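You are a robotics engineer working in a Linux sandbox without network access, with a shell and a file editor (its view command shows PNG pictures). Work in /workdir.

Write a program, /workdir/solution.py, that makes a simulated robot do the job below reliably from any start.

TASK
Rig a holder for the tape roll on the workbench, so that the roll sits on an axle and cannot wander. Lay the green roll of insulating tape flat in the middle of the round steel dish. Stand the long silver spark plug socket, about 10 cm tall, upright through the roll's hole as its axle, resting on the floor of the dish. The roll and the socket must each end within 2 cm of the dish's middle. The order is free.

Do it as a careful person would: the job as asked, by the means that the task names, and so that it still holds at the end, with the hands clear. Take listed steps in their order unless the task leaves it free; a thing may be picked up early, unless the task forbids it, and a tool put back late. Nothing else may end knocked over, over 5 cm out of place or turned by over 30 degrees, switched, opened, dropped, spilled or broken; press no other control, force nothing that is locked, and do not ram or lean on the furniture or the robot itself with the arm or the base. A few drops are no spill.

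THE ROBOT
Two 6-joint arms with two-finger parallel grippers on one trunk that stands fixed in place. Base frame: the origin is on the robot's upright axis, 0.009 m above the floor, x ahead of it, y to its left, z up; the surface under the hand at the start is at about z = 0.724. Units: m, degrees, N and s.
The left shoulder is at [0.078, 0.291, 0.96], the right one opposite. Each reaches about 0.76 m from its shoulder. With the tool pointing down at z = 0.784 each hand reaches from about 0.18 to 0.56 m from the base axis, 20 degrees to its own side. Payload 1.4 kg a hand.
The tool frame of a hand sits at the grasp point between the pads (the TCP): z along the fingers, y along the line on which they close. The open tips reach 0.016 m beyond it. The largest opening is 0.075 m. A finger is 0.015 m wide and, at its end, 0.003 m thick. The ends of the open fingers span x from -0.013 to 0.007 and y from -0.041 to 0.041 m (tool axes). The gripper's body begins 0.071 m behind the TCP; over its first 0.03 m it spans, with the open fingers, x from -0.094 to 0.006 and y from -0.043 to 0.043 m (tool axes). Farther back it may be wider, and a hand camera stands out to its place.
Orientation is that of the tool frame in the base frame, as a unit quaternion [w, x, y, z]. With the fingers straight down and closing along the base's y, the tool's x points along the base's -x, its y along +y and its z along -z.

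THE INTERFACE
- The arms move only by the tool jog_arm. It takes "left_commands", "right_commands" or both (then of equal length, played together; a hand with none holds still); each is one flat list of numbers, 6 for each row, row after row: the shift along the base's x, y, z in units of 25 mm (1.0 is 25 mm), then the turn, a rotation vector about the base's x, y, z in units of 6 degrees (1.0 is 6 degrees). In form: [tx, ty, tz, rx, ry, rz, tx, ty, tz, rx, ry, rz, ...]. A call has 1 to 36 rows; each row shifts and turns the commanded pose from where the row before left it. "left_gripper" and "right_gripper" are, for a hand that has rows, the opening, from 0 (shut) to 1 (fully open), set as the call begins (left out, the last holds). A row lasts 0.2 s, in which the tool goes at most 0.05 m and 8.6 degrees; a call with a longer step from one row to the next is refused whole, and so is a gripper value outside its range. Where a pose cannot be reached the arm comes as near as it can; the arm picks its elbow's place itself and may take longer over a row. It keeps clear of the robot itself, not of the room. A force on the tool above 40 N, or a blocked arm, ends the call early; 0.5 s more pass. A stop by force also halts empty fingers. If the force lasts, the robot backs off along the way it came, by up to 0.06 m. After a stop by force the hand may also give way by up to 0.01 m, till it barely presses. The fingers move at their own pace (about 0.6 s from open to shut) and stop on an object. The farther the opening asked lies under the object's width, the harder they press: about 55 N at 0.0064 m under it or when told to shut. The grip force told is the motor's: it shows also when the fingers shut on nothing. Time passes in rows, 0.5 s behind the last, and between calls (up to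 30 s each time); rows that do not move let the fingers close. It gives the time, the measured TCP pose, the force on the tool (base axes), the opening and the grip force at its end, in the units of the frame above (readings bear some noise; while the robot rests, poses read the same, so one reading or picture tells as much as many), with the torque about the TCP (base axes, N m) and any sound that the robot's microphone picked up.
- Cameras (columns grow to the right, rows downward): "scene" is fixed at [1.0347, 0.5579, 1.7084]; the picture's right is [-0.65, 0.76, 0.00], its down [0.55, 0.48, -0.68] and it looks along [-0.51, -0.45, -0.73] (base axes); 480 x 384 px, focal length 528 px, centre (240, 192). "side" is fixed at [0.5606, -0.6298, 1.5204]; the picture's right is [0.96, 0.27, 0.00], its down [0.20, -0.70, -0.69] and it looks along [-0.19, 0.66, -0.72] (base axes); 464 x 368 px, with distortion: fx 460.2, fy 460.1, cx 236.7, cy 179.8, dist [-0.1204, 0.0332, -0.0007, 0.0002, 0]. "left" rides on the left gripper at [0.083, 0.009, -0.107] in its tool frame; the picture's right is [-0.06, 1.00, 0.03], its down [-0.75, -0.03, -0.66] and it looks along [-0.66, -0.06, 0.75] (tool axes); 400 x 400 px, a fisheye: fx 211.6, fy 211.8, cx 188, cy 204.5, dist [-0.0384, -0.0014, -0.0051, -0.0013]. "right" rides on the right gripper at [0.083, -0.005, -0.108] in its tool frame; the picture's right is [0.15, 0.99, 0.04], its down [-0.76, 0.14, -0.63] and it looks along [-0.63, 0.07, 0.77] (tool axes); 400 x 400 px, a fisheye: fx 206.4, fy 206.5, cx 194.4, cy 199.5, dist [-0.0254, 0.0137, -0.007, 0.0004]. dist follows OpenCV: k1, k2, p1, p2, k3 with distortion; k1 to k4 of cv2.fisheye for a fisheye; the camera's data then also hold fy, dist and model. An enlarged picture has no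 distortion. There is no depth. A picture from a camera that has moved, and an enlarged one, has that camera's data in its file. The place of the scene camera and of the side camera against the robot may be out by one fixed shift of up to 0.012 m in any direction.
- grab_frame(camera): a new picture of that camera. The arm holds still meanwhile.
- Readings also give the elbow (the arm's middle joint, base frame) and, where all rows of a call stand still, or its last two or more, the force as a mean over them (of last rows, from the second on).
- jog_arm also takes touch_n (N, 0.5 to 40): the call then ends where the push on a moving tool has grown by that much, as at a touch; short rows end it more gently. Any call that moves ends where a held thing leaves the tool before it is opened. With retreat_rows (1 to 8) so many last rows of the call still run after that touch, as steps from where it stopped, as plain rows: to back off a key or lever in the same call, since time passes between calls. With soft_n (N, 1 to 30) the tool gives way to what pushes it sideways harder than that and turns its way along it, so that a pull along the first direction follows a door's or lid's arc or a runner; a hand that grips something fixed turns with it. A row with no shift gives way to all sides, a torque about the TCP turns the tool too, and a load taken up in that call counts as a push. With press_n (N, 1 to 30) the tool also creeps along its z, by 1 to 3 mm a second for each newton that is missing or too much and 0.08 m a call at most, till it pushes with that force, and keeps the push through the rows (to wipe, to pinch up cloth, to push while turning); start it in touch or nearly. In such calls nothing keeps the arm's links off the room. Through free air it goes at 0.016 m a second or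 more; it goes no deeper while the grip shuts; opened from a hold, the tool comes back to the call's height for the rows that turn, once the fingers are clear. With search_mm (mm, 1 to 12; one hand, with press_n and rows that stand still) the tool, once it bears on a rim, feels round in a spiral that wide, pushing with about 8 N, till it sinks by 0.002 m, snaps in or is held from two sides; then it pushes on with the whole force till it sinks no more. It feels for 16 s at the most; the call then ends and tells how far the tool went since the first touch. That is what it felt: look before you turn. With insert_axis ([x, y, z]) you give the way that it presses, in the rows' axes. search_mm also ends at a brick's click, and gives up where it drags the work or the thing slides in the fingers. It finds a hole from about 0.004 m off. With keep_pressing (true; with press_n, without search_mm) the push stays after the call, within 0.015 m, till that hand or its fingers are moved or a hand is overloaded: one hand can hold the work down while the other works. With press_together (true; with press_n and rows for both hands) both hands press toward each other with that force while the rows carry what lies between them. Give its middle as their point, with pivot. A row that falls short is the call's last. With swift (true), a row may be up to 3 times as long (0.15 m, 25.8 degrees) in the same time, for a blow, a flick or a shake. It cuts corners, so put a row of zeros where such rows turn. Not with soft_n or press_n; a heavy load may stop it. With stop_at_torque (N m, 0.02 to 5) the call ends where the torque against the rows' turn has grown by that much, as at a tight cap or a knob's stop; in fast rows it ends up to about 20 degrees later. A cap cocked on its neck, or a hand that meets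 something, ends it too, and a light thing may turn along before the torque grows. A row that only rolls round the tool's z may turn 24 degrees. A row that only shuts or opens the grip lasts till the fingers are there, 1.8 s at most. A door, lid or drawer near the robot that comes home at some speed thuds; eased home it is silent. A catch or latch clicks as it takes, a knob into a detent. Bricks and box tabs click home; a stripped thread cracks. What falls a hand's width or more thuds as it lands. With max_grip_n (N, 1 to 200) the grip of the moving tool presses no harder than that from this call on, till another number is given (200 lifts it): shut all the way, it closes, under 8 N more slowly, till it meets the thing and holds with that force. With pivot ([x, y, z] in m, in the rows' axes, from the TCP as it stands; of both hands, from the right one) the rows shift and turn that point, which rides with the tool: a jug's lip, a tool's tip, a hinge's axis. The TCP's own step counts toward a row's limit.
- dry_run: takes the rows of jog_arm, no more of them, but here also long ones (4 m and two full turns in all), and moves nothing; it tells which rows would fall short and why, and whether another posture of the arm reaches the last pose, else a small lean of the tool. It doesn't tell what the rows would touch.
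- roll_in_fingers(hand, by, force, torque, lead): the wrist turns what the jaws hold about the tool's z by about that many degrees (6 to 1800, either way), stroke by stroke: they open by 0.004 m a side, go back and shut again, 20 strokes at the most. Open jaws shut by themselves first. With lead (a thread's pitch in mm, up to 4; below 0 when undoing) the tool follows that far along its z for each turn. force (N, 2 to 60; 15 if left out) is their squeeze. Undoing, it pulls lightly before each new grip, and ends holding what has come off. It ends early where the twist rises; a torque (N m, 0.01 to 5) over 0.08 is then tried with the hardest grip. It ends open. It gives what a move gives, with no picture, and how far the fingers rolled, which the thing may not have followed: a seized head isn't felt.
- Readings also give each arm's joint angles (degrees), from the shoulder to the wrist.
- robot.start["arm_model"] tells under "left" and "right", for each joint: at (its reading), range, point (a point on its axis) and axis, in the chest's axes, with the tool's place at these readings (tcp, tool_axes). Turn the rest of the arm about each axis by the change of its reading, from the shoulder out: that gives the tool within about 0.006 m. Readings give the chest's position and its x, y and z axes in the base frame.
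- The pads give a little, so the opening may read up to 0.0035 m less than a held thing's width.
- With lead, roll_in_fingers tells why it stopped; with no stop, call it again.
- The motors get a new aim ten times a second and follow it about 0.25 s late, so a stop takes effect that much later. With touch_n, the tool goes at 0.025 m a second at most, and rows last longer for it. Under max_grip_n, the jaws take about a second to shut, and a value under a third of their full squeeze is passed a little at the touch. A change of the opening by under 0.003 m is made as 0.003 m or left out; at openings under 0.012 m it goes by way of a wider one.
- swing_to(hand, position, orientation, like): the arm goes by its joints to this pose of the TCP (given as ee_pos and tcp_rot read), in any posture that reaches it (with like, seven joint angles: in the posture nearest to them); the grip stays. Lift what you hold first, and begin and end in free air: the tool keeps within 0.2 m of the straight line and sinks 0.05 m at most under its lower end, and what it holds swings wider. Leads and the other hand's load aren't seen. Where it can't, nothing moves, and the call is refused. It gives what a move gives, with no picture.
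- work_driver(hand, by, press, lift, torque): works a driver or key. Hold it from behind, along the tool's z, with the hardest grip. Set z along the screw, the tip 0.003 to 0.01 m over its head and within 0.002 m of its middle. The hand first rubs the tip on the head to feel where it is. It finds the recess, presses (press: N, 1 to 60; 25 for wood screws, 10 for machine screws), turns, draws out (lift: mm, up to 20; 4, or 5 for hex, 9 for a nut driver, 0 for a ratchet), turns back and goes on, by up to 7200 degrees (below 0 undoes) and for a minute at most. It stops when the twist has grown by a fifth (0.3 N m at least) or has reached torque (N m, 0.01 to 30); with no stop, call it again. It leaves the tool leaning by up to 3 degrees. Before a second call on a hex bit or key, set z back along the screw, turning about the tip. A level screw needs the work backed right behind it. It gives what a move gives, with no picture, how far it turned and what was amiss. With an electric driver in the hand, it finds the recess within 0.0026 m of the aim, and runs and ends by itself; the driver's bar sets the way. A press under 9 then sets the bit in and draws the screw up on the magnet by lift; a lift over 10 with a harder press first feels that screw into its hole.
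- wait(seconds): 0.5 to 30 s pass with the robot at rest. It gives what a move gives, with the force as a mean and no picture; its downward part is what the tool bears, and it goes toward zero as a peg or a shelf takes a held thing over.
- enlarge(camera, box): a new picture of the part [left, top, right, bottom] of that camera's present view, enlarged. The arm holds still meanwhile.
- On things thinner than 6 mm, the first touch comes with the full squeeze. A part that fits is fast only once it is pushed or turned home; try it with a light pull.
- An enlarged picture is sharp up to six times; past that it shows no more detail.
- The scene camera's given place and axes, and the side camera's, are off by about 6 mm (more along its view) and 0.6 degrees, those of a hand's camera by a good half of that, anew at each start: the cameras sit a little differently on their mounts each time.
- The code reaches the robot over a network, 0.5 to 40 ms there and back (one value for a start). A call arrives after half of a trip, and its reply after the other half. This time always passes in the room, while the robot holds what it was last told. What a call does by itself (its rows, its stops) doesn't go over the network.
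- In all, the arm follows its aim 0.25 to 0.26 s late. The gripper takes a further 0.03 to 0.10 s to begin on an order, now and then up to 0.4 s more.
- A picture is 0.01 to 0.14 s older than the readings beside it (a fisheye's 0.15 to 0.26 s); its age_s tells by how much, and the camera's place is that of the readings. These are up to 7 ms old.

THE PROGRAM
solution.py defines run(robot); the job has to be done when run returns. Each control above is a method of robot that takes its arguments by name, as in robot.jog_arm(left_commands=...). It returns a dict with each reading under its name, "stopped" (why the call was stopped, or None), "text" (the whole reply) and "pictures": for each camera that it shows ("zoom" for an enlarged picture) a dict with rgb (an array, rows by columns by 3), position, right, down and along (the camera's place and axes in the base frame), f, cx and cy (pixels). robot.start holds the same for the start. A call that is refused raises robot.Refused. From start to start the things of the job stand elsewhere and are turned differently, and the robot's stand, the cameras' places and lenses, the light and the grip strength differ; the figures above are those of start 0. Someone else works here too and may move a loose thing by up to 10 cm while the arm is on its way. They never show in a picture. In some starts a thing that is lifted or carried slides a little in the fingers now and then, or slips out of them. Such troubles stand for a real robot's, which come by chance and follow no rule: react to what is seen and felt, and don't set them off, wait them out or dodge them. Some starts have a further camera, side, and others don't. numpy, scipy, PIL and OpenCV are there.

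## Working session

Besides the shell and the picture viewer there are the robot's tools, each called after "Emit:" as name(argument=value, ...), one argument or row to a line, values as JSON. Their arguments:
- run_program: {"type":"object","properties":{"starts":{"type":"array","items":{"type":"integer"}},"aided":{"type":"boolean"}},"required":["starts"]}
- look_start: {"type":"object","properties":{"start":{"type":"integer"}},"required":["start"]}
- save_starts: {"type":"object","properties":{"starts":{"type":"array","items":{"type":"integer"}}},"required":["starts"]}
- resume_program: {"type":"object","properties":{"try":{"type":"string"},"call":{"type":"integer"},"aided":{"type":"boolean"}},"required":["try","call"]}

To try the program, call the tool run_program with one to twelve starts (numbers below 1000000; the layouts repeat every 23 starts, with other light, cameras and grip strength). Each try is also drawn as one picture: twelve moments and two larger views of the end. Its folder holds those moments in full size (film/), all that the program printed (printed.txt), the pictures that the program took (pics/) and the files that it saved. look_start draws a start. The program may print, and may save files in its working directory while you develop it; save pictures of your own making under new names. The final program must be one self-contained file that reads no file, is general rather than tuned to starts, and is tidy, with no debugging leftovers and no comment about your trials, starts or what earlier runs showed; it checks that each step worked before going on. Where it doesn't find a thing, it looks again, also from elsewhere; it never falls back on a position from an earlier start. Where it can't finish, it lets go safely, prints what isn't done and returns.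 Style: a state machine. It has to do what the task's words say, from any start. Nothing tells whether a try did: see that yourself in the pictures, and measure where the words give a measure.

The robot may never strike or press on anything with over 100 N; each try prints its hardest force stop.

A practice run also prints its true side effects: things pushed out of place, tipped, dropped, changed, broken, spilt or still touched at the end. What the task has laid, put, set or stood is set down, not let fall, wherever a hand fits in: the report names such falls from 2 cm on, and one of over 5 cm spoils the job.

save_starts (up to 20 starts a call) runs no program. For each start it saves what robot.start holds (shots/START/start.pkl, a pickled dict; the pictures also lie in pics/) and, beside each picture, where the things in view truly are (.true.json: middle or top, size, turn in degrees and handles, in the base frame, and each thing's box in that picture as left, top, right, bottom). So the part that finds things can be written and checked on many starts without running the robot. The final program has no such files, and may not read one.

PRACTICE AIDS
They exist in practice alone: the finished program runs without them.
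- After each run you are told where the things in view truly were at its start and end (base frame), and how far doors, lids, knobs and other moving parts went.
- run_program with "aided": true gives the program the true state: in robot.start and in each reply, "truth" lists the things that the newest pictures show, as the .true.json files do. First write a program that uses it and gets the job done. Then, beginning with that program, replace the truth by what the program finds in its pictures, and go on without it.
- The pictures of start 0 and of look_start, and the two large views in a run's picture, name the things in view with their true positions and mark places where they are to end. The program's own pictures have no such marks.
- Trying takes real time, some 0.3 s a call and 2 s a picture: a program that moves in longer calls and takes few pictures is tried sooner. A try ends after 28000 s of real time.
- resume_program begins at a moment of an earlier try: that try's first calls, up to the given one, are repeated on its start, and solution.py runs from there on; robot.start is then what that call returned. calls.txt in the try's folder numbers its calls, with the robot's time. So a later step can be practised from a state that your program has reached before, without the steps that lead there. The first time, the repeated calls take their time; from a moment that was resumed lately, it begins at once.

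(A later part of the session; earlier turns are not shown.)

```bash
cd /workdir && cat src/c_find.py
```

```text
# ---------------------------------------------------------------- finding things in a whole picture

CELL = 0.0025


class Plan:
    """A grid over the bench onto which pictures are laid flat."""

    def __init__(self, middle=(0.5, 0.0), half=(0.5, 1.05)):
        xs, ys = (np.arange(m - h, m + h, CELL) for m, h in zip(middle, half))
        self.points = np.stack(np.meshgrid(xs, ys, [0.0], indexing="ij"), axis=-1)[:, :, 0]

    def lay(self, view, image, z):
        pixels = view.project(self.points + z * UP)
        return sample(image, pixels), view.covers(pixels, 1)

    def peaks(self, score, spacing, count):
        tops = np.argwhere((score == ndimage.maximum_filter(score, int(spacing / CELL))) & (score > 0))
        tops = tops[np.argsort(-score[tuple(tops.T)])[:count]]
        return [(float(score[i, j]), self.points[i, j]) for i, j in tops]


def ring_kernel(inner, outer):
    """Averaging weights over a ring on the plan, and the direction of each from the middle."""
    steps = np.arange(-int(outer / CELL) - 1, int(outer / CELL) + 2) * CELL
    place = steps[:, None] + 1j * steps
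    weights = np.clip((outer - abs(place)) / CELL + 0.5, 0, 1) - np.clip((inner - abs(place)) / CELL + 0.5, 0, 1) * (inner > 0)
    return weights / weights.sum(), np.angle(place)


def ring_mean(image, inner, outer):
    return cv2.filter2D(image.astype(np.float32), -1, ring_kernel(inner, outer)[0])


def ring_least(image, inner, outer):
    """Like ring_mean, but drawn down by the ring's lowest sector."""
    weights, angle = ring_kernel(inner, outer)
    sectors = [weights * np.maximum(np.cos(angle - a), 0) ** 2 for a in np.arange(6) * np.pi / 3]
    means = np.array([cv2.filter2D(image, -1, sector / sector.sum()) for sector in sectors])
    return (means.min(axis=0) + means.mean(axis=0)) / 2


def bar_mean(image, axis, length, width, shift=0.0):
    """The mean over a bar on the plan that is shifted along its axis."""
    steps = np.arange(-int((length / 2 + abs(shift) + width) / CELL), int((length / 2 + abs(shift) + width) / CELL) + 1) * CELL
    place = (steps[:, None] + 1j * steps) * (axis[0] - 1j * axis[1]) - shift
    weights = (abs(place.real) < length / 2) & (abs(place.imag) < width / 2)
    return cv2.filter2D(image, -1, weights / weights.sum())


def grain(image, faint):
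    """Edges as complex numbers: twice their normal's angle, and a strength that tends to 1 above the faint."""
    slope = ndimage.gaussian_filter(image, 0.75, order=(1, 0)) + 1j * ndimage.gaussian_filter(image, 0.75, order=(0, 1))
    return slope ** 2 / (abs(slope) ** 2 + faint ** 2)


def running_along(edges, way):
    return -(edges * (way[..., 0] - 1j * way[..., 1]) ** 2).real


def lightness(view):
    return np.log(view.rgb.mean(axis=2) + 10)


def warmth(view):
    """Red against blue: high on the wooden top, low on steel and on the robot."""
    rgb = cv2.GaussianBlur(view.rgb, (0, 0), 1)
    return (rgb[..., 0] - 0.3 * rgb[..., 1] - 0.7 * rgb[..., 2]) / (rgb.sum(axis=2) + 15)


def greenness(view):
    red, green, blue = cv2.split(np.log(cv2.GaussianBlur(view.rgb, (0, 0), 0.8) + 12))
    return np.minimum(green - red, green - blue)


def tape_scores(plan, view, bench, scale):
    """A ring of the roll's size that is green all round, with less green inside it and outside."""
    green, seen = plan.lay(view, greenness(view), bench + TAPE_H * scale)
    ring = ring_least(green, CORE_R * scale, TAPE_R * scale)
    beside = 0.7 * ring_mean(green, 0, CORE_R * scale) + 0.3 * ring_mean(green, 1.2 * TAPE_R * scale, 1.7 * TAPE_R * scale)
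    return seen * (ring - beside) * np.clip(0.4 + ring / 0.2, 0, 1)


def rim_votes(plan, view, z, radius):
    """For each cell, how much of a level circle round it runs along edges."""
    grey, seen = plan.lay(view, lightness(view), z)
    edges = seen * grain(grey, 0.05)
    weights, angle = ring_kernel(radius - 0.003, radius + 0.003)
    return (cv2.filter2D(edges.real, -1, weights * np.cos(2 * angle))
            + cv2.filter2D(edges.imag, -1, weights * np.sin(2 * angle)))


def dish_scores(plan, view, bench, scale):
    """A rim of the dish's size with grey inside it and wood round it."""
    rim, radius = bench + DISH_H * scale, DISH_R * scale
    warm, seen = plan.lay(view, warmth(view), rim)
    greyer = ring_mean(warm, 1.15 * radius, 1.5 * radius) - ring_mean(warm, 0.6 * radius, 0.95 * radius)
    votes = rim_votes(plan, view, rim, radius - 0.002) + 0.5 * rim_votes(plan, view, bench + FLOOR_H * scale, FLOOR_R * scale)
    return seen * np.maximum(votes, 0) * np.clip(0.2 + greyer / 0.06, 0, 1)


def socket_scores(plan, view, bench, scale):
    """A dark bore at the socket's height, over two upright edges that end on wood."""
    grey = lightness(view)
    top, seen = plan.lay(view, grey + 3 * warmth(view), bench + SOCKET_H * scale)
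    bore = ring_least(top, 0.0115 * scale, 0.016 * scale) - ring_mean(top, 0, 0.008 * scale)
    away = unit(flat(plan.points - view.eye))
    cells = np.stack(np.meshgrid(np.arange(top.shape[1]), np.arange(top.shape[0])), axis=-1)
    upright = np.mean([running_along(grain(plan.lay(view, grey, bench + height * scale)[0], 0.02), away)
                       for height in np.linspace(0.01, 0.095, 8)], axis=0)
    aside = away[..., :2] * [1, -1] * SOCKET_R * scale / CELL
    flanks, beside = (np.mean([sample(upright, cells + side * k * aside) for side in (-1, 1)], axis=0) for k in (0.9, 1.8))
    warm = plan.lay(view, warmth(view), bench)[0]
    wood = np.clip(ring_mean(warm, 0, 0.03) / 0.06, 0.1, 1)
    return seen * wood * np.clip(bore, 0, 1.2) * np.clip(0.2 + flanks - 0.5 * beside, 0, 1.2)


def fallen_scores(plan, view, bench, scale, axis):
    """A grey bar of the socket's size, with edges along it that end where it ends."""
    (grey, seen), (warm, _) = (plan.lay(view, image, bench + SOCKET_R * scale) for image in (lightness(view), warmth(view)))
    streaks = running_along(grain(grey, 0.1), axis)
    length, width = SOCKET_H * scale, 2.4 * SOCKET_R * scale
    halves = np.minimum(*(bar_mean(streaks, axis, length / 2, width, side * length / 4) for side in (-1, 1)))
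    beyond = sum(bar_mean(streaks, axis, 0.04, width, side * (length / 2 + 0.02)) for side in (-1, 1))
    wood = ring_mean(warm, 0.03, 0.07)
    greyer = wood - bar_mean(warm, axis, length, width / 2)
    return seen * np.maximum(halves - 0.6 * beyond, 0) * np.clip(0.3 + greyer / 0.05, 0, 1) * np.clip(wood / 0.05, 0.1, 1)


def shade(body, radius, height, start=-3.0, end=3.0):
    """The brightness along an arc of a body that was seen."""
    return np.median(sample(body.view.rgb, body.view.project(body.arc(body.view.eye, radius, height, start, end, 40, ANY)[0])[None]))


def is_tape(body):
    return body.match > 0.42 and body.matches[0] > 0.45


def is_dish(body):
    """Rim and floor are there, and the floor is steel like the wall, not dark oil in a tub."""
    floor, wall = shade(body, 0.6 * FLOOR_R, FLOOR_H, 2, 4.3), shade(body, 0.92 * DISH_R, 0.65 * DISH_H, 2, 4.3)
    return body.matches[0] > 0.45 and body.matches[1] > 0.3 and floor > 0.5 * wall


def is_socket(body):
    """Flanks are there, and either the bore or the whole rim round it."""
    top = max(body.matches[5:].sum() / 6, body.matches[3:5].mean())
    return body.matches[:2].mean() > 0.2 and body.match > 0.38 and body.match + top > 0.98


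def shows_hole(body):
    return body.matches[4:].sum() > 0.6 * len(body.matches[4:])


def is_fallen(body):
    return body.match > 0.45 and (shows_hole(body) or body.matches[2:4].min() > 0.42)


def fit_fallen(view, guess):
    """The lying socket; it is taken to lie the other way round only where a hole shows that."""
    same, other = (fit(view, fallen_outline, body, 0.008, 4.0, 0.006) for body in (guess, end_for_end(guess)))
    return other if shows_hole(other) and other.match > same.match else same


def find_sheen(view, known):
    """The lying socket near its known place, by its sheen; from close by its flanks mirror the wood and fade."""
    middle, length, width = known.at(SOCKET_H / 2), SOCKET_H * known.scale, 2 * SOCKET_R * known.scale
    plan = Plan(middle[:2], (0.13, 0.13))
    sheen, seen = plan.lay(view, lightness(view) - 4 * warmth(view), middle[2] + 0.35 * width)
    sheen = seen * np.clip(sheen - np.median(sheen), 0, 1)
    score = sum(share * bar_mean(sheen, known.axis, long, wide)
                for share, long, wide in ((1, length, width), (0.3, length, width / 2), (-1, length + 0.02, width + 0.02)))
    peaks = plan.peaks((score - 0.05) * (apart(plan.points, middle) < 0.03), 0.05, 1)
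    return known.moved(np.r_[flat(peaks[0][1] - middle), 0, 0, 0]) if peaks else None


Kind = namedtuple("Kind", "name radius height weight scores outline passes")
TAPE = Kind("tape roll", TAPE_R, TAPE_H, 0.3, tape_scores, tape_outline, is_tape)
DISH = Kind("dish", DISH_R, DISH_H, None, dish_scores, dish_outline, is_dish)
SOCKET = Kind("socket", SOCKET_R, SOCKET_H, 1.8, socket_scores, socket_outline, is_socket)
FALLEN = SOCKET._replace(scores=fallen_scores)


def mark(kind, body):
    """The point of a thing that a camera places best."""
    return body.at(kind.height if body.upright else kind.height / 2)


class Camera:
    """A camera that can search for a thing and measure it."""

    TILT = 0.7  # degrees by which its axes may be off
    LEVELS = (0.0,)  # heights to try, against the expected one

    def __init__(self, robot, name):
        self.robot, self.name = robot, name
        self.first_picture = robot.start["pictures"][name]
        self.offset = np.zeros(3)  # its told place against the place that agrees with the things

    def placed(self, picture):
        view = View(picture)
        view.eye = view.eye - self.offset
        return view

    def steady(self):
        """Wait until a picture will agree with the readings."""

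    def frame(self):
        self.steady()
        return self.placed(self.robot.grab_frame(camera=self.name)["pictures"][self.name])

    def zoom(self, point, radius):
        self.steady()
        box = self.placed(self.first_picture).box_round(point, radius)
        return self.placed(self.robot.enlarge(camera=self.name, box=box)["pictures"]["zoom"])

    def measure(self, kind, guesses, depth=0.012):
        """The thing at one of these guesses, or None."""
        view = self.zoom(guesses[0].at(kind.height / 2), np.hypot(kind.radius, kind.height / 2) + 0.025)
        if guesses[0].upright:
            fits = filter(kind.passes, (fit(view, kind.outline, guess, 0.005, self.TILT, depth) for guess in guesses))
        else:
            fits = filter(is_fallen, (fit_fallen(view, guess) for guess in guesses))
        return max(fits, key=lambda body: body.match, default=None)

    def search(self, kind, plan, floor, scale, tries, depth=0.012):
        """The thing at one of the likeliest places of the plan, or None."""
        view, ranked = self.frame(), []
        for z in np.add(floor, self.LEVELS):
            if kind is FALLEN:
                ranked += [(score, lying_socket(place + z * UP, axis, scale)) for axis in compass(24)[:12]
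                           for score, place in plan.peaks(kind.scores(plan, view, z, scale, axis), 0.05, tries)]
            else:
                ranked += [(score, Body(place + z * UP, UP, scale))
                           for score, place in plan.peaks(kind.scores(plan, view, z, scale), 0.03 + kind.radius, tries)]
        guesses = [guess for _, guess in sorted(ranked, key=lambda entry: -entry[0])]
        for _ in range(tries):
            if not guesses:
                break
            first = mark(kind, guesses[0])
            alike = [g for g in guesses if norm(at_height(view.eye, mark(kind, g), first[2]) - first) < kind.radius]
            body = self.measure(kind, alike[:4], depth)
            if body:
                return body
            guesses = [g for g in guesses if g not in alike]
        return None
```

```bash
cd /workdir && cat src/d_hand.py src/e_plan.py
```

```text
# ---------------------------------------------------------------- arms

JAW_OPEN = 0.075

# Balls that enclose fingers, gripper, wrist and camera stalk: x, y (to either side), z in tool axes, and radius.
HAND_BALLS = np.array([
    (0.0, 0.040, 0.008, 0.008), (-0.006, 0.041, -0.015, 0.013), (-0.012, 0.040, -0.045, 0.020),
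    (-0.050, 0.040, -0.055, 0.022), (-0.006, 0.062, -0.070, 0.014), (-0.045, 0.058, -0.075, 0.018),
    (-0.080, 0.058, -0.075, 0.018), (-0.015, 0.025, -0.088, 0.025), (-0.044, 0.0, -0.120, 0.040),
    (-0.044, 0.0, -0.170, 0.040), (-0.044, 0.0, -0.220, 0.050), (0.020, 0.005, -0.125, 0.013),
    (0.045, 0.005, -0.122, 0.013), (0.070, 0.005, -0.120, 0.013)])


class Trouble(Exception):
    """A step has not worked; the state machine looks again and plans anew."""


class Hand(Camera):
    """One arm with its camera. Its poses are the readings as corrected by what that camera has seen."""

    TILT = 3.0
    LEVELS = np.linspace(-0.036, 0.036, 7)
    JOINTS = [0, 1, 3, 4, 5, 6]
    PLAY = np.radians([0.2, 0.7, 0.4, 0.4, 0.2, 0.25])  # lead that a joint needs to overcome its friction
    STIFFNESS = np.array([80.0, 80.0, 80.0, 10.0, 10.0, 10.0])  # N m per radian

    def __init__(self, robot, name):
        super().__init__(robot, name)
        self.reading, self.at_rest = robot.start, True
        model = robot.start["arm_model"][name]
        chest, axes = np.array(robot.start["chest position"]), np.array(robot.start["chest axes"])
        self.q_model = np.radians(model["at"])[self.JOINTS]
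        self.limits = np.radians(model["range"])[self.JOINTS]
        self.pivots = chest + np.array(model["point"])[self.JOINTS] @ axes
        self.hinges = unit(np.array(model["axis"])[self.JOINTS] @ axes)
        self.p_model = chest + np.array(model["tcp"]) @ axes
        self.r_model = Rotation.from_matrix((np.array(model["tool_axes"]) @ axes).T).as_matrix()
        self.base = self.pivots[0]
        self.skew = np.eye(3)  # the true hand against its reading, in tool axes
        self.lead = np.zeros(6)  # the joints' command against their reading
        self.slack, self.trim = np.zeros(6), np.zeros(6)  # its parts for friction and for what else resists
        self.load = 0.0
        self.unlucky = []  # the jaws' directions in steps that have failed
        self.home = self.heading_to(self.pos)
        first = View(self.first_picture)
        fingers = fit(first, finger_outline(self.rot, self.opening), Body(self.pos), 0.003, 0.01)
        self.lens = (first.eye - (fingers.foot if fingers.match > 0.45 else self.pos)) @ self.rot
        self.lens_axes = first.axes @ self.rot
        self.balls = np.vstack([HAND_BALLS, HAND_BALLS * [1, -1, 1, 1], np.r_[self.lens - 0.014 * self.lens_axes[2], 0.016]])

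    @property
    def pos(self):
        return self.reading[self.name + "_ee_pos"] - self.offset

    @property
    def rot(self):
        return Rotation.from_quat(np.roll(self.reading[self.name + "_tcp_rot"], -1)).as_matrix() @ self.skew

    @property
    def opening(self):
        return self.reading[self.name + "_opening"]

    def heading_to(self, point):
        return heading_of(point - self.base)

    def hang(self, rot):
        """How far the hand's lowest point lies under the TCP."""
        return np.max(self.balls[:, 3] - rot[..., 2, :] @ self.balls[:, :3].T, axis=-1)

    def placed(self, picture):
        view = View(picture)
        view.eye, view.axes = self.pos + self.rot @ self.lens, self.lens_axes @ self.rot.T
        return view

    def steady(self):
        if not self.at_rest:
            self.reading, self.at_rest = self.robot.wait(seconds=0.5), True

    def forward(self, q):
        """TCP places and orientations for rows of joint angles, and each joint's lever for a weight."""
        rot, shift = np.tile(np.eye(3), (len(q), 1, 1)), np.zeros((len(q), 3))
        pivots, hinges = [], []
        for j in range(6):
            pivots.append(rot @ self.pivots[j] + shift)
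            hinges.append(rot @ self.hinges[j])
            step = turn(hinges[j] * (q[:, j] - self.q_model[j])[:, None])
            rot, shift = step @ rot, np.einsum("nij,nj->ni", step, shift - pivots[j]) + pivots[j]
        pos = rot @ self.p_model + shift
        levers = np.cross(hinges, pos - np.array(pivots))[..., 2].T
        return pos - self.offset, rot @ self.r_model @ self.skew, levers

    def inverse(self, pos, rot):
        """Joint angles for rows of poses, and the reach (m) that each leaves to spare."""
        yaw, pitch, _, _, swing, roll = self.hinges
        base, shoulder, elbow, wrist, fork, flange = self.pivots
        knuckle = flange + roll * ((fork - flange) @ roll)
        change = rot @ self.skew.T @ self.r_model.T
        reach = pos + self.offset + change @ (knuckle - self.p_model) - base
        heading = angle_about(yaw, knuckle - base, reach)
        roll_now, swing_rolled, reach = (turned(yaw, -heading, v) for v in (change @ roll, change @ swing, reach))
        swing_now = unit(np.cross(pitch, roll_now)) * np.sign(swing @ np.cross(pitch, roll))
        dip = angle_about(pitch, swing, swing_now)
        span = base + reach + turned(pitch, dip, wrist - knuckle) - shoulder
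        upper, fore = elbow - shoulder, wrist - elbow
        cosine = (norm(span) ** 2 - upper @ upper - fore @ fore) / (2 * norm(upper) * norm(fore))
        bend = np.arccos(np.clip(cosine, -1, 1)) - angle_about(pitch, upper, fore)
        lift = angle_about(pitch, upper + turned(pitch, bend, fore), span)
        q = self.q_model + np.stack([heading, lift, bend, dip - lift - bend,
                                     angle_about(swing_now, turned(pitch, dip, roll), roll_now),
                                     angle_about(roll_now, swing_now, swing_rolled)], axis=1)
        q = (q + np.pi) % (2 * np.pi) - np.pi
        room = np.minimum(q - self.limits[:, 0], self.limits[:, 1] - q).min(axis=1)
        return q, np.minimum(norm(upper) + norm(fore) - 0.009 - norm(span), 0.15 * (room - 0.06))

    def within_reach(self, pos, rot):
        """The nearest pose that the arm can take: drawn in or pushed out, and if need be tilted outward."""
        inward = unit(flat(self.base - pos))
        places = pos + np.outer(sorted(np.arange(-100, 200) / 1000, key=abs), inward)
        for tilt in np.radians(np.arange(0, 60, 2)):
            tilted = turn(tilt * np.cross(UP, inward)) @ rot
            reached = self.inverse(places, np.tile(tilted, (len(places), 1, 1)))[1] > -0.002
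            if reached.any():
                return places[reached.argmax()], tilted
        raise Trouble(f"the {self.name} arm cannot reach there")

    def shortfall(self, pos, rot):
        near, tilted = self.within_reach(pos, rot)
        return norm(near - pos) + 0.1 * norm(turn_between(rot, tilted))

    def jog(self, rows, **options):
        options[self.name + "_commands"] = [float(x) for x in np.ravel(rows)]
        self.reading, self.at_rest = self.robot.jog_arm(**options), False
        if self.reading["stopped"]:
            self.lead, self.slack, self.trim = np.zeros((3, 6))
            raise Trouble(self.reading["stopped"])

    def move(self, pos, rot, speed=0.15):
        """One eased move round the shoulder, each joint led by its play and sag; tell the way that is left."""
        pos, rot = self.within_reach(pos, rot)
        sweep = angle_about(UP, self.pos - self.base, pos - self.base)
        back = turn(-sweep * UP)
        twist = turn_between(self.rot, back @ rot)
        count = int(1 + max(norm(pos - self.pos) / (0.2 * speed), np.degrees(norm(twist) + abs(sweep)) / 5))
        ease = (1 - np.cos(np.linspace(0, np.pi, count + 1))) / 2
        spokes = np.outer(1 - ease, self.pos - self.base) + np.outer(ease, back @ (pos - self.base))
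        path, _ = self.inverse(self.base + turned(UP, sweep * ease, spokes),
                               turn(np.outer(sweep * ease, UP)) @ turn(np.outer(ease, twist)) @ self.rot)
        bias = self.trim + self.load * self.forward(path)[2] / self.STIFFNESS
        bias += np.outer(1 - ease, self.lead - self.slack - bias[0])
        leads = [self.lead]
        for way, extra in zip(np.diff(path, axis=0), bias[1:]):
            self.slack = self.slack + np.minimum(way ** 2 / 2e-5, 1) * (np.sign(way) * self.PLAY - self.slack)
            leads.append(self.slack + extra)
        places, axes, _ = self.forward(np.clip(path + leads, self.limits[:, 0] + 0.02, self.limits[:, 1] - 0.02))
        rows = np.hstack([np.diff(places, axis=0) / 0.025, np.degrees(turn_between(axes[:-1], axes[1:])) / 6])
        parts = 1 + np.maximum(norm(rows[:, :3]) / 1.95, norm(rows[:, 3:]) / 1.4).astype(int)
        rows = np.repeat(rows / parts[:, None], parts, axis=0)
        for first in range(0, len(rows), 36):
            self.jog(rows[first:first + 36])
        short = path[-1] - self.inverse(self.pos[None], self.rot[None])[0][0]
        self.lead = leads[-1] + short
        if norm(pos - self.pos) > 0.05:
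            self.trim = np.zeros(6)
            raise Trouble(f"the {self.name} arm has stopped short")
        slack = np.clip(self.slack + short, -self.PLAY, self.PLAY)
        slack += 0.6 * (self.slack - slack) * (np.abs(path[-1] - path[0] - short) > np.radians(0.15))
        self.slack, self.trim = slack, self.trim + self.slack + short - slack
        return pos - self.pos

    def settle(self, pos, rot, across=0.0015, tries=4):
        """Move, and correct until the hand is that near as seen from above."""
        for _ in range(tries):
            miss = self.move(pos, rot)
            if norm(flat(miss)) < across and abs(miss[2]) < 0.005:
                break

    def lower(self, pos, rot):
        """Go down in short steps until there or until something bears the hand; tell the height that is left."""
        stalls = 0
        for _ in range(40):
            gap = self.pos[2] - pos[2]
            if gap < 0.001 or stalls == (2 if gap < 0.035 else 3):
                break
            self.move(pos + UP * max(gap - 0.007, -0.001), rot)
            stalls = stalls + 1 if self.pos[2] - pos[2] > gap - 0.0012 else 0
        return self.pos[2] - pos[2]

    def grip(self, opening, load=0.0, **options):
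        """Open or shut the jaws, and from now on reckon with that load."""
        self.load, self.trim = load, np.zeros(6)
        self.jog(np.zeros((7, 6)), **{self.name + "_gripper": opening}, **options)


# ---------------------------------------------------------------- choosing arm, lean and heading

SHELF = np.array([0.18, 0.425, 0.865])  # front, half width and top of the shelf that bears the arms
LEANS = np.arange(0.0, 63, 2)  # of the fingers against a thing's axis
ANY_LEANS = np.arange(-138.0, 139, 4)  # the same, for standing a fallen socket up
SWINGS = np.arange(-90.0, 91, 6)  # of the hand's heading against the arm's
TILTS = np.arange(0.0, 11, 2)  # by which the roll may be tipped as it is laid down
RELAY = 1.2  # the cost of handling a thing twice

# A carry. onward: the goal's cost for each of the leans; aside: the pose on the bench, or None for the dish.
Job = namedtuple("Job", "cost kind hand leans onward aside")


def cheapest(jobs):
    return min(jobs, key=lambda job: job.cost)


def without(things, *kinds):
    return {kind: body for kind, body in things.items() if kind not in kinds}


def room_at(points, things):
    """Distance from each point to the nearest thing or to the robot's shelf."""
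    gaps = [norm(np.maximum(np.abs(points) - SHELF, 0)) - 0.008]
    for kind, body in things.items():
        way = points - body.at(kind.height / 2)
        along = way @ body.axis
        beside = norm(way - along[..., None] * body.axis) - kind.radius * body.scale
        if kind is DISH:
            beside = np.maximum(beside, (FLOOR_R - DISH_R) * body.scale - beside)
        gaps.append(np.hypot(np.maximum(beside, 0), np.maximum(np.abs(along) - kind.height / 2 * body.scale, 0)))
    return np.min(gaps, axis=0)


def strain(hand, pos, rot, things):
    """The cost of each pose in a grid of leans by swings: it grows as reach or room run out, and where a step failed."""
    shape, pos, rot = pos.shape[:2], pos.reshape(-1, 3), rot.reshape(-1, 3, 3)
    balls = pos[:, None] + hand.balls[:, :3] @ np.swapaxes(rot, 1, 2)
    room = np.min(np.minimum(room_at(balls, things), apart(balls, hand.base) - 0.06) - hand.balls[:, 3], axis=1)
    spare, spare_above = (hand.inverse(pos + rise * UP, rot)[1] for rise in (0.0, 0.08))
    lack = np.maximum(1 - np.array([spare, spare_above, room]) / 0.035, 0) ** 2
    swing = angle_about(UP, np.cross(UP, pos - hand.base), rot[..., 1])
    cost = [1, 0.3, 1] @ lack + 200 * np.maximum(-spare, 0) + 400 * np.maximum(0.008 - room, 0) + 0.12 * swing ** 2
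    cost += sum(0.2 * np.exp(20 * (rot[..., 1] @ jaws - 1)) for jaws in hand.unlucky)
    return cost.reshape(shape)


def holds(hand, body, leans):
    """The hand's orientations, leans by swings, that have level jaws across the thing's axis."""
    if body.upright:
        return tool_axes(hand.heading_to(body.foot) + SWINGS, leans[:, None])
    return tool_axes(heading_of(body.axis) + 180 * (leans < 0), leans - 90 * np.sign(leans))[:, None]


def grasps(hand, kind, body, things, leans):
    """Places, orientations and costs of the grasps on a thing, leans by swings."""
    rot = holds(hand, body, leans)
    if kind is SOCKET and body.upright:
        pos = body.at(SOCKET_H - 0.022) - flat(0.004 * rot[..., 2])
        awkward = np.maximum(np.abs(leans[:, None] - 8) - 58, 0) ** 2 / 20
    else:
        height = hand.hang(rot) + 0.002
        ground = body.foot if kind is TAPE else body.at(SOCKET_H - 0.03) - SOCKET_R * body.scale * UP
        pos = ground + height[..., None] * UP - flat(0.008 * rot[..., 2]) * (kind is TAPE)
        tips = height + rot[..., 2, :] @ [0.006, 0, 0.014] - 0.012 * np.maximum(rot[..., 2, 0], 0)
        awkward = (np.maximum(tips - 0.003, 0) / (0.006 if kind is TAPE else 0.003)) ** 2
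    ease = 0.15 * np.minimum(((leans[:, None] - 28) / 30) ** 2, 2)
    return pos, rot, strain(hand, pos, rot, without(things, kind)) + awkward + ease


def hook(hand, tape, things):
    """Start, end and orientation of a pull toward the shoulder, the hand rolled so that one fingertip is in the roll."""
    leans = np.arange(46.0, 69, 2)
    rot = tool_axes(hand.heading_to(tape.foot), leans)[:, None] @ turn(np.outer([-0.7, 0.7], UP))
    start = tape.at(0.8 * TAPE_H) - np.einsum("lsij,sj->lsi", rot, HAND_BALLS[0, :3] * [[1, 1, 1], [1, -1, 1]])
    end = start + 0.06 * unit(flat(hand.base - tape.foot))
    cost = strain(hand, start, rot, things) + strain(hand, end, rot, things) + 0.15 * leans[:, None]
    best = np.unravel_index(np.argmin(cost), cost.shape)
    return start[best], end[best], rot[best]


class Planner:
    """Finds the next carry on the cheapest way to the goal. Costs are tables of hands by leans."""

    def __init__(self, hands, things, view, corners):
        self.hands, self.things = hands, things
        a, b, c = corners
        self.spots = np.array([a + flat(u * (b - a) + v * (c - a)) / 8 + [ahead, 0, 0]
                               for u in range(9) for v in range(9 - u) for ahead in (0.0, 0.06)])
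        disc = np.vstack([radius * compass(12) for radius in (0.015, 0.03, 0.045, 0.06)])
        warm = sample(warmth(view), view.project(self.spots[:, None] + disc))
        self.clutter = np.mean(warm < 0.4 * np.median(warm), axis=1)

    def free_spots(self, kind, radius):
        """Places between those where the things stood, each with a cost for what is not seen to be bare wood."""
        free = (room_at(self.spots, without(self.things, kind)) > radius) & (apart(self.spots, self.things[DISH].foot) > DISH_R)
        return zip(self.spots[free], 3 * self.clutter[free])

    def costs(self, kind, body, things, leans=LEANS):
        return np.array([grasps(hand, kind, body, things, leans)[2].min(axis=1) for hand in self.hands])

    def dish_costs(self, kind, things):
        dish = things[DISH]
        costs = self.costs(kind, Body(dish.at(SEAT_H), UP, dish.scale), without(things, DISH, TAPE))
        if kind is SOCKET:
            return costs
        return np.min([[np.interp(LEANS + tilt, LEANS, row) + 0.06 * tilt for row in costs] for tilt in TILTS], axis=0)

    def carry(self, kind, starts, ends, aside=None, rest=0.0, leans=LEANS):
        return cheapest(Job(np.min(a + b) + rest, kind, hand, leans, b, aside) for hand, a, b in zip(self.hands, starts, ends))

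    def direct(self, kind, things):
        return self.carry(kind, self.costs(kind, things[kind], things), self.dish_costs(kind, things))

    def at_best(self, kind, things):
        relayed = self.costs(kind, things[kind], things).min() + RELAY + self.dish_costs(kind, things).min()
        return min(self.direct(kind, things).cost, relayed)

    def detours(self, kind, rest):
        """Carries of a thing to each free spot, with the cost of the rest of the work from there."""
        starts = self.costs(kind, self.things[kind], self.things)
        for spot, clutter in self.free_spots(kind, kind.radius + 0.03):
            aside = Body(spot, UP, self.things[kind].scale)
            then = {**self.things, kind: aside}
            yield self.carry(kind, starts, self.costs(kind, aside, then), aside, RELAY + clutter + rest(then))

    def toward_dish(self, kind):
        """Straight there, by way of a spot for another hand or grasp, or after moving the socket out of the way."""
        best = self.direct(kind, self.things)
        if best.cost > RELAY:
            best = cheapest([best, *self.detours(kind, lambda then: self.direct(kind, then).cost)])
        if kind is TAPE and best.cost > self.at_best(kind, without(self.things, SOCKET)) + 2 * RELAY:
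            best = cheapest([best, *self.detours(SOCKET, lambda then: self.at_best(kind, then) + RELAY)])
        return best

    def rightings(self):
        """Carries that stand the fallen socket up, or that first turn it on the bench so that a hand can."""
        def costs(body):
            return self.costs(SOCKET, body, self.things, ANY_LEANS)

        starts, scale = costs(self.things[SOCKET]), self.things[SOCKET].scale
        for spot, clutter in self.free_spots(SOCKET, 0.065):
            stood = Body(spot, UP, scale)
            ends, rest = costs(stood), clutter + self.direct(SOCKET, {**self.things, SOCKET: stood}).cost
            yield self.carry(SOCKET, starts, ends, stood, rest, ANY_LEANS)
            for axis in compass(8):
                laid = lying_socket(spot, axis, scale)
                halfway = costs(laid)
                yield self.carry(SOCKET, starts, halfway, laid, RELAY + np.min(halfway + ends) + rest, ANY_LEANS)
```

```bash
cd /workdir && cat src/f_job.py
```

```text
# ---------------------------------------------------------------- the job

class State(Enum):
    SURVEY = auto()
    DECIDE = auto()
    PICK = auto()
    DRAW_NEAR = auto()
    SET_ASIDE = auto()
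    LAY = auto()
    INSERT = auto()
    WITHDRAW = auto()
    GIVE_UP = auto()
    END = auto()


class Rigging:
    """The state machine. Each state is the method of its name and returns the next state."""

    MAX_SETBACKS, MAX_CARRIES = 20, 30
    CENTRED = 0.016  # from the dish's middle; leaves a margin for the cameras

    def __init__(self, robot):
        self.robot = robot
        self.hands = [Hand(robot, name) for name in ("left", "right")]
        self.cameras = [Camera(robot, name) for name in ("scene", "side") if name in robot.start["pictures"]]
        self.bench = self.scale = None
        self.things = {}
        self.corners = None  # where the things first stood
        self.job = None
        self.held = None  # the carried thing, in tool axes
        self.dropped = set()  # the things that have slipped out and not been set down since
        self.carries = self.setbacks = 0

    def run(self):
        state = State.SURVEY
        while state is not State.END:
            state = self.attempt(state)

    def attempt(self, state):
        try:
            return getattr(self, state.name.lower())()
        except (Trouble, self.robot.Refused) as trouble:
            print(f"{state.name}: {trouble}")
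        if self.job:
            self.job.hand.unlucky.append(self.job.hand.rot[:, 1])
        self.setbacks += 1
        return State.WITHDRAW if self.setbacks < self.MAX_SETBACKS else State.GIVE_UP

    # ---- states

    def survey(self):
        """Find all that is not in the hand, if need be from other viewpoints."""
        missing = [kind for kind in (DISH, TAPE, SOCKET) if not (self.held and kind is self.job.kind)]
        for cameras in self.viewpoints():
            if self.bench or self.gauge(cameras):
                missing = [kind for kind in missing if not self.locate(kind, cameras)]
            if not missing:
                self.corners = self.corners or [self.things[kind].foot for kind in (DISH, TAPE, SOCKET)]
                return State.DECIDE
        print("Not found:", ", ".join(kind.name for kind in missing))
        self.things = without(self.things, *missing)
        return State.GIVE_UP

    def decide(self):
        if not self.held:
            if not self.undone():
                print("Done: the roll lies in the middle of the dish and the socket stands through it.")
                return State.END
            self.carries += 1
            if self.carries > self.MAX_CARRIES:
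                return State.GIVE_UP
            planner = Planner(self.hands, self.things, self.cameras[0].frame(), self.corners)
            if self.things[SOCKET].upright:
                laid = self.in_dish(self.things[TAPE].foot) and TAPE not in self.dropped
                self.job = planner.toward_dish(SOCKET if laid else TAPE)
            else:
                self.job = cheapest(planner.rightings())
            return State.PICK
        if self.job.aside:
            return State.SET_ASIDE
        return State.LAY if self.job.kind is TAPE else State.INSERT

    def pick(self):
        kind, hand = self.job.kind, self.job.hand
        body = self.things[kind]
        self.park(next(other for other in self.hands if other is not hand))
        rot = self.best_grasp()[1]
        steep = rot @ turn([0, np.radians(max(lean_against(rot[2]) - 35, 0)), 0])
        if body.upright:
            self.find_from_above(kind, steep)
        else:
            self.find_fallen(steep)
        pos, rot = self.best_grasp()
        self.travel(hand, pos, rot)
        self.watch_neighbours(pos, kind)
        if body.upright:
            hover = max(0.05 if kind is TAPE else 0.07, body.at(kind.height)[2] + 0.06 - (pos + rot @ hand.lens)[2])
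            hand.move(self.drawn_back(kind, pos + hover * UP, rot, 45), rot)
            self.align(kind)
        if kind is TAPE and hand.shortfall(pos, rot) > 0.007 and not self.in_dish(body.foot):
            return State.DRAW_NEAR
        if hand.shortfall(pos, rot) > 0.012:
            raise Trouble(f"the {kind.name} is out of this grasp's reach")
        hand.settle(pos + 0.04 * UP, rot, 0.002)
        doubt = 0.0 if body.upright else 0.006
        if hand.lower(pos - doubt * UP, rot) > 0.008 + 2 * doubt:
            raise Trouble(f"the fingers did not get down round the {kind.name}")
        gentle = kind is TAPE and kind not in self.dropped
        hand.grip(0.0, kind.weight * self.scale ** 3, max_grip_n=30 if gentle else 200)
        self.held = body.gripped(hand.pos, hand.rot)
        self.check_grip()
        self.rise(hand)
        self.check_grip()
        return State.DECIDE

    def draw_near(self):
        """Slide a roll that lies too far out for a grasp toward the robot."""
        hand = self.job.hand
        start, end, rot = hook(hand, self.things[TAPE], without(self.things, TAPE))
        self.travel(hand, start, rot)
        hand.settle(start + 0.03 * UP, rot, 0.003)
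        gap = hand.lower(start, rot)
        if gap > 0.02:
            raise Trouble("the finger did not get down to the roll")
        hand.move(end + gap * UP, rot, 0.03)
        return State.WITHDRAW

    def set_aside(self):
        """Put the held thing on a bare spot, for another grasp or to clear the way."""
        hand = self.job.hand
        pos, rot = self.stance(self.job.aside, without(self.things, self.job.kind))
        self.travel(hand, pos, rot)
        self.watch_neighbours(pos)
        hand.settle(pos + 0.045 * UP, rot, 0.005)
        self.set_down(pos, rot, doubt=0.04)
        return State.WITHDRAW

    def lay(self):
        hand = self.job.hand
        pos, rot = self.come_over_dish(TILTS)
        hand.move(pos + 0.075 * UP, rot)
        self.align(DISH)
        pos, rot = self.stance(self.seat(), without(self.things, TAPE, DISH), TILTS)
        hand.settle(pos + 0.04 * UP, rot, 0.003)
        self.set_down(pos, rot)
        return State.WITHDRAW

    def insert(self):
        hand, tape = self.job.hand, self.things[TAPE]
        rot = self.come_over_dish()[1]

        def pose(foot):
            upright = turn(np.cross(rot @ self.held.axis, UP)) @ rot
            return foot - upright @ self.held.foot, upright

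        hole = tape.at(TAPE_H)
        for look in range(12):
            pos, upright = pose(hole + (0.012 if look else 0.035) * UP)
            hand.settle(pos, upright, 0.001 if look else 0.003)
            self.measure_socket_and_roll()
            pos, upright = pose(tape.at(0.4 * TAPE_H))
            if look and apart(pos, hand.pos) < 0.002 and hand.lower(pos, upright) < 0.005:
                break
        else:
            raise Trouble("the socket does not go into the roll's hole")
        pos, upright = pose(self.things[DISH].at(SEAT_H))
        steps = 2 + int(apart(pos, hand.pos) / 0.005)
        for step in np.linspace(hand.pos, pos + 0.006 * UP, steps)[1:]:
            hand.move(step, upright)  # the socket draws the roll to the very middle
        self.set_down(pos, upright)
        return State.WITHDRAW

    def withdraw(self):
        """Take the working hand up and out of the cameras' way."""
        if self.job:
            hand = self.job.hand
            if self.held and self.grip_holds():
                self.travel(hand, *self.stance(self.things[self.job.kind], {}))
            else:
                if self.held:
                    self.dropped.add(self.job.kind)
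                self.held = None
                if hand.opening < 0.9 * JAW_OPEN:
                    hand.grip(1.0)
                self.park(hand, hand.home)
        return State.SURVEY

    def give_up(self):
        """Put back what is held, take the hand away and tell what is left to do."""
        if self.held and self.grip_holds():
            self.job = self.job._replace(aside=self.things[self.job.kind])
            self.attempt(State.SET_ASIDE)
        self.held = None
        self.attempt(State.WITHDRAW)
        print("Not done:", "; ".join(self.undone() or ["the result could not be confirmed"]))
        return State.END

    # ---- looking

    def viewpoints(self):
        """Cameras to search with: as the arms stand, then with each hand in turn looking round."""
        yield self.cameras
        for hand in self.hands:
            self.park(hand)
        for hand in self.hands:
            for outward in (40, 0, -35, 70):
                self.park(hand, np.sign(hand.base[1]) * outward)
                yield [*self.cameras, hand]
            self.park(hand)

    def gauge(self, cameras):
        """The bench's height and the things' scale, from how large the roll looks."""
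        level = self.hands[0].base[2] - 0.16
        seen = {camera: camera.search(TAPE, Plan(), level, level / BENCH_H, 3, depth=0.1) for camera in cameras}
        seen = {camera: body for camera, body in seen.items() if body}
        if not seen:
            return False
        self.scale = np.mean([body.view.eye[2] / (BENCH_H + (body.view.eye - body.foot)[2] / body.scale) for body in seen.values()])
        self.bench = BENCH_H * self.scale
        feet = {camera: body.view.eye + (body.foot - body.view.eye) * self.scale / body.scale for camera, body in seen.items()}
        self.things[TAPE] = Body(flat(np.mean(list(feet.values()), axis=0)) + self.bench * UP, UP, self.scale)
        for camera, foot in feet.items():
            camera.offset += foot - self.things[TAPE].foot
        return True

    def locate(self, kind, cameras):
        """Look where the thing was, then round there, where the socket may have fallen over, then everywhere."""
        def sightings(known):
            if known:
                yield from (camera.measure(kind, [known]) for camera in cameras)
            plan = Plan(known.foot[:2], (0.3, 0.3)) if known else Plan()
            for guise in (SOCKET, FALLEN) if kind is SOCKET else (kind,):
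                yield from (camera.search(guise, plan, self.bench, self.scale, 3 if known else 5) for camera in cameras)
            if known:
                yield from (camera.search(kind, Plan(), self.bench, self.scale, 3) for camera in cameras)

        body = next(filter(None, sightings(self.things.get(kind))), None)
        if body:
            self.things[kind] = self.resting(kind, body)
        return body is not None

    def resting(self, kind, body):
        """The body, moved along its line of sight to the height of what it rests on."""
        def foot_on(floor):
            return flat(at_height(body.view.eye, body.at(kind.height), floor + kind.height * self.scale)) + floor * UP

        if body.upright:
            seated = foot_on(self.bench + SEAT_H * self.scale)
            return Body(seated if kind is not DISH and self.in_dish(seated) else foot_on(self.bench), UP, self.scale)
        foot, top = (flat(at_height(body.view.eye, body.at(end), self.bench + SOCKET_R * self.scale)) for end in (0, SOCKET_H))
        return lying_socket((foot + top) / 2 + self.bench * UP, unit(top - foot), self.scale)

    def seat(self):
        return Body(self.things[DISH].at(SEAT_H), UP, self.scale)

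    def in_dish(self, point):
        return DISH in self.things and apart(point, self.things[DISH].foot) < FLOOR_R * self.scale

    def undone(self):
        feet = {kind: body.foot for kind, body in without(self.things, *self.dropped).items() if body.upright}

        def near(a, b, distance):
            return a in feet and b in feet and apart(feet[a], feet[b]) < distance

        goals = {"the roll is not laid in the middle of the dish": near(TAPE, DISH, self.CENTRED),
                 "the socket is not stood through it there": near(SOCKET, DISH, self.CENTRED) and near(SOCKET, TAPE, 0.012)}
        return [text for text, reached in goals.items() if not reached]

    def drawn_back(self, kind, pos, rot, cone):
        """The place, back from this one, at which the thing is within that angle of the hand camera's axis."""
        hand = self.job.hand
        sight = rot @ hand.lens_axes[2]
        places = pos - np.outer(np.arange(0, 0.3, 0.01), unit(flat(sight)))
        cosines = unit(self.things[kind].at(kind.height / 2) - places - rot @ hand.lens) @ sight
        return places[np.argmax(cosines > np.cos(np.radians(cone)))]

    def search_near(self, kind, tries):
        foot = self.things[kind].foot
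        return self.job.hand.search(kind, Plan(foot[:2], (0.16, 0.16)), foot[2], self.scale, tries)

    def look_down_on(self, kind, rot):
        hand = self.job.hand
        above = flat(mark(kind, self.things[kind])) + self.cruising(hand, rot) * UP
        self.travel(hand, self.drawn_back(kind, above, rot, 36), rot)

    def find_from_above(self, kind, rot):
        """Bring the thing into the hand camera's view, and correct the hand's pose by it."""
        self.look_down_on(kind, rot)
        self.correct(kind, self.search_near(kind, 2) or self.job.hand.measure(kind, [self.things[kind]]), 0.045)

    def find_fallen(self, rot):
        """Correct the hand's pose by the dish, which has a sharp outline, and then sideways by the lying socket."""
        hand, known = self.job.hand, self.things[SOCKET]
        self.find_from_above(DISH, tool_axes(hand.heading_to(self.things[DISH].foot), 30))
        self.look_down_on(SOCKET, rot)
        view = hand.zoom(mark(SOCKET, known), 0.09)
        body = find_sheen(view, known)
        self.correct(SOCKET, body, 0.045)
        if fit_fallen(view, body).axis @ known.axis < 0:
            self.things[SOCKET] = end_for_end(known)
            raise Trouble("the socket lies the other way round")

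    def align(self, kind, levelling=1.0):
        """Correct the hand's pose by a close look at the thing."""
        self.correct(kind, self.job.hand.measure(kind, [self.things[kind]]) or self.search_near(kind, 1), 0.022, levelling)

    def correct(self, kind, body, leeway, levelling=1.0):
        """Make the hand's pose agree with its view of a thing whose pose is known."""
        hand, known = self.job.hand, self.things[kind]
        if not body:
            raise Trouble(f"the hand's camera does not find the {kind.name}")
        tilt = np.cross(body.axis, known.axis)
        level = turn(tilt @ hand.rot * (0.5 if kind is SOCKET else levelling))
        error = hand.pos + hand.rot @ level @ hand.rot.T @ (mark(kind, body) - hand.pos) - mark(kind, known)
        if norm(error) > leeway or norm(tilt) > 0.25:
            raise Trouble(f"the {kind.name} is not where it was")
        hand.skew, hand.offset = hand.skew @ level, hand.offset + error

    def watch_neighbours(self, place, *others):
        """Before the hand goes down, see that nothing near has been moved."""
        for kind, known in without(self.things, self.job.kind, *others).items():
            if apart(known.foot, place) < 0.28 + kind.radius and self.locate(kind, self.cameras):
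                if apart(known.foot, self.things[kind].foot) > 0.015:
                    raise Trouble(f"the {kind.name} is not where it was")

    def measure_socket_and_roll(self):
        """See where the roll's hole is and how the socket sits in the fingers; it may have slid."""
        hand = self.job.hand
        self.check_grip()
        self.align(TAPE, levelling=0.0)
        known = self.held.carried(hand.pos, hand.rot)
        view = hand.zoom(known.at(0.4 * SOCKET_H), 0.065)
        socket = max((fit(view, shaft_outline, known.moved(np.r_[-slide * known.axis, 0, 0, 0]), 0.004, 3)
                      for slide in (0.0, 0.01)), key=lambda body: body.match)
        if socket.match > 0.35:
            self.held = socket.gripped(hand.pos, hand.rot)

    # ---- moving

    def cruising(self, hand, rot):
        """The TCP's height at which hand and load pass over the things."""
        return self.bench + SOCKET_H * self.scale + 0.045 + hand.hang(rot) if self.bench else hand.base[2] + 0.08

    def rise(self, hand):
        for _ in range(2):
            height = self.cruising(hand, hand.rot)
            if hand.pos[2] < height - 0.012:
                hand.move(flat(hand.pos) + height * UP, hand.rot, 0.1)

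    def travel(self, hand, pos, rot):
        """Rise, then go over the things to above that place."""
        self.rise(hand)
        hand.move(flat(pos) + max(pos[2], self.cruising(hand, rot)) * UP, rot)

    def park(self, hand, heading=None):
        """Hold the hand high and near its shoulder; by default turned outward."""
        if heading is None:
            heading = np.sign(hand.base[1]) * 40
        rot = tool_axes(heading, 20)
        pos = flat(hand.base) + turn(np.radians(heading) * UP) @ [0.28, 0, self.cruising(hand, rot) + 0.09]
        if norm(hand.pos - pos) > 0.03:
            self.travel(hand, pos, rot)

    def best_grasp(self):
        kind = self.job.kind
        pos, rot, cost = grasps(self.job.hand, kind, self.things[kind], self.things, self.job.leans)
        best = np.unravel_index(np.argmin(cost + self.job.onward[:, None]), cost.shape)
        return pos[best], rot[best]

    def stance(self, goal, things, tilts=np.zeros(1)):
        """The best pose of the hand that brings the held thing to that goal."""
        hand = self.job.hand
        rot = holds(hand, goal, lean_against(self.held.axis) + tilts)
        pos = goal.foot - rot @ self.held.foot
        scraping = np.maximum(self.bench + 0.001 + hand.hang(rot) - pos[..., 2], 0) * (tilts[:, None] > 0)
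        cost = strain(hand, pos, rot, things) + 0.1 * tilts[:, None] + 500 * scraping
        best = np.unravel_index(np.argmin(cost), cost.shape)
        return pos[best], rot[best]

    def come_over_dish(self, *tilts):
        """Find the dish with the hand's camera and go above it; tell the pose that ends in its middle."""
        seat, things = self.seat(), without(self.things, self.job.kind, TAPE, DISH)
        self.find_from_above(DISH, self.stance(seat, things, *tilts)[1])
        self.watch_neighbours(seat.foot, TAPE, DISH)
        pos, rot = self.stance(seat, things, *tilts)
        if self.job.hand.shortfall(pos, rot) > (0.015 if self.job.kind is TAPE else 0.003):
            self.job = self.job._replace(aside=self.things[self.job.kind])
            raise Trouble("the dish is out of this grasp's reach")
        self.travel(self.job.hand, pos, rot)
        self.check_grip()
        return pos, rot

    def set_down(self, pos, rot, doubt=0.02):
        """Lower the held thing until it is borne, near the height expected, and only then let go."""
        hand = self.job.hand
        skid = 0.002 * unit(flat(pos - hand.base))  # the soft wrist yields outward as it presses
        gap = hand.lower(pos - skid - doubt * UP, rot) - doubt
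        self.check_grip()
        if gap > doubt:
            raise Trouble(f"the {self.job.kind.name} has come to rest too high")
        left = self.held.carried(flat(hand.pos) + pos[2] * UP, hand.rot)
        self.things[self.job.kind] = Body(left.foot, UP if left.upright else flat(left.axis), self.scale)
        self.held, hand.unlucky = None, []
        self.dropped.discard(self.job.kind)
        hand.grip(1.0)

    def grip_holds(self):
        return -0.008 < self.job.hand.opening - 2 * self.job.kind.radius * self.scale < 0.003

    def check_grip(self):
        if not self.grip_holds():
            raise Trouble(f"the {self.job.kind.name} is not in the fingers")


def run(robot):
    Rigging(robot).run()
```

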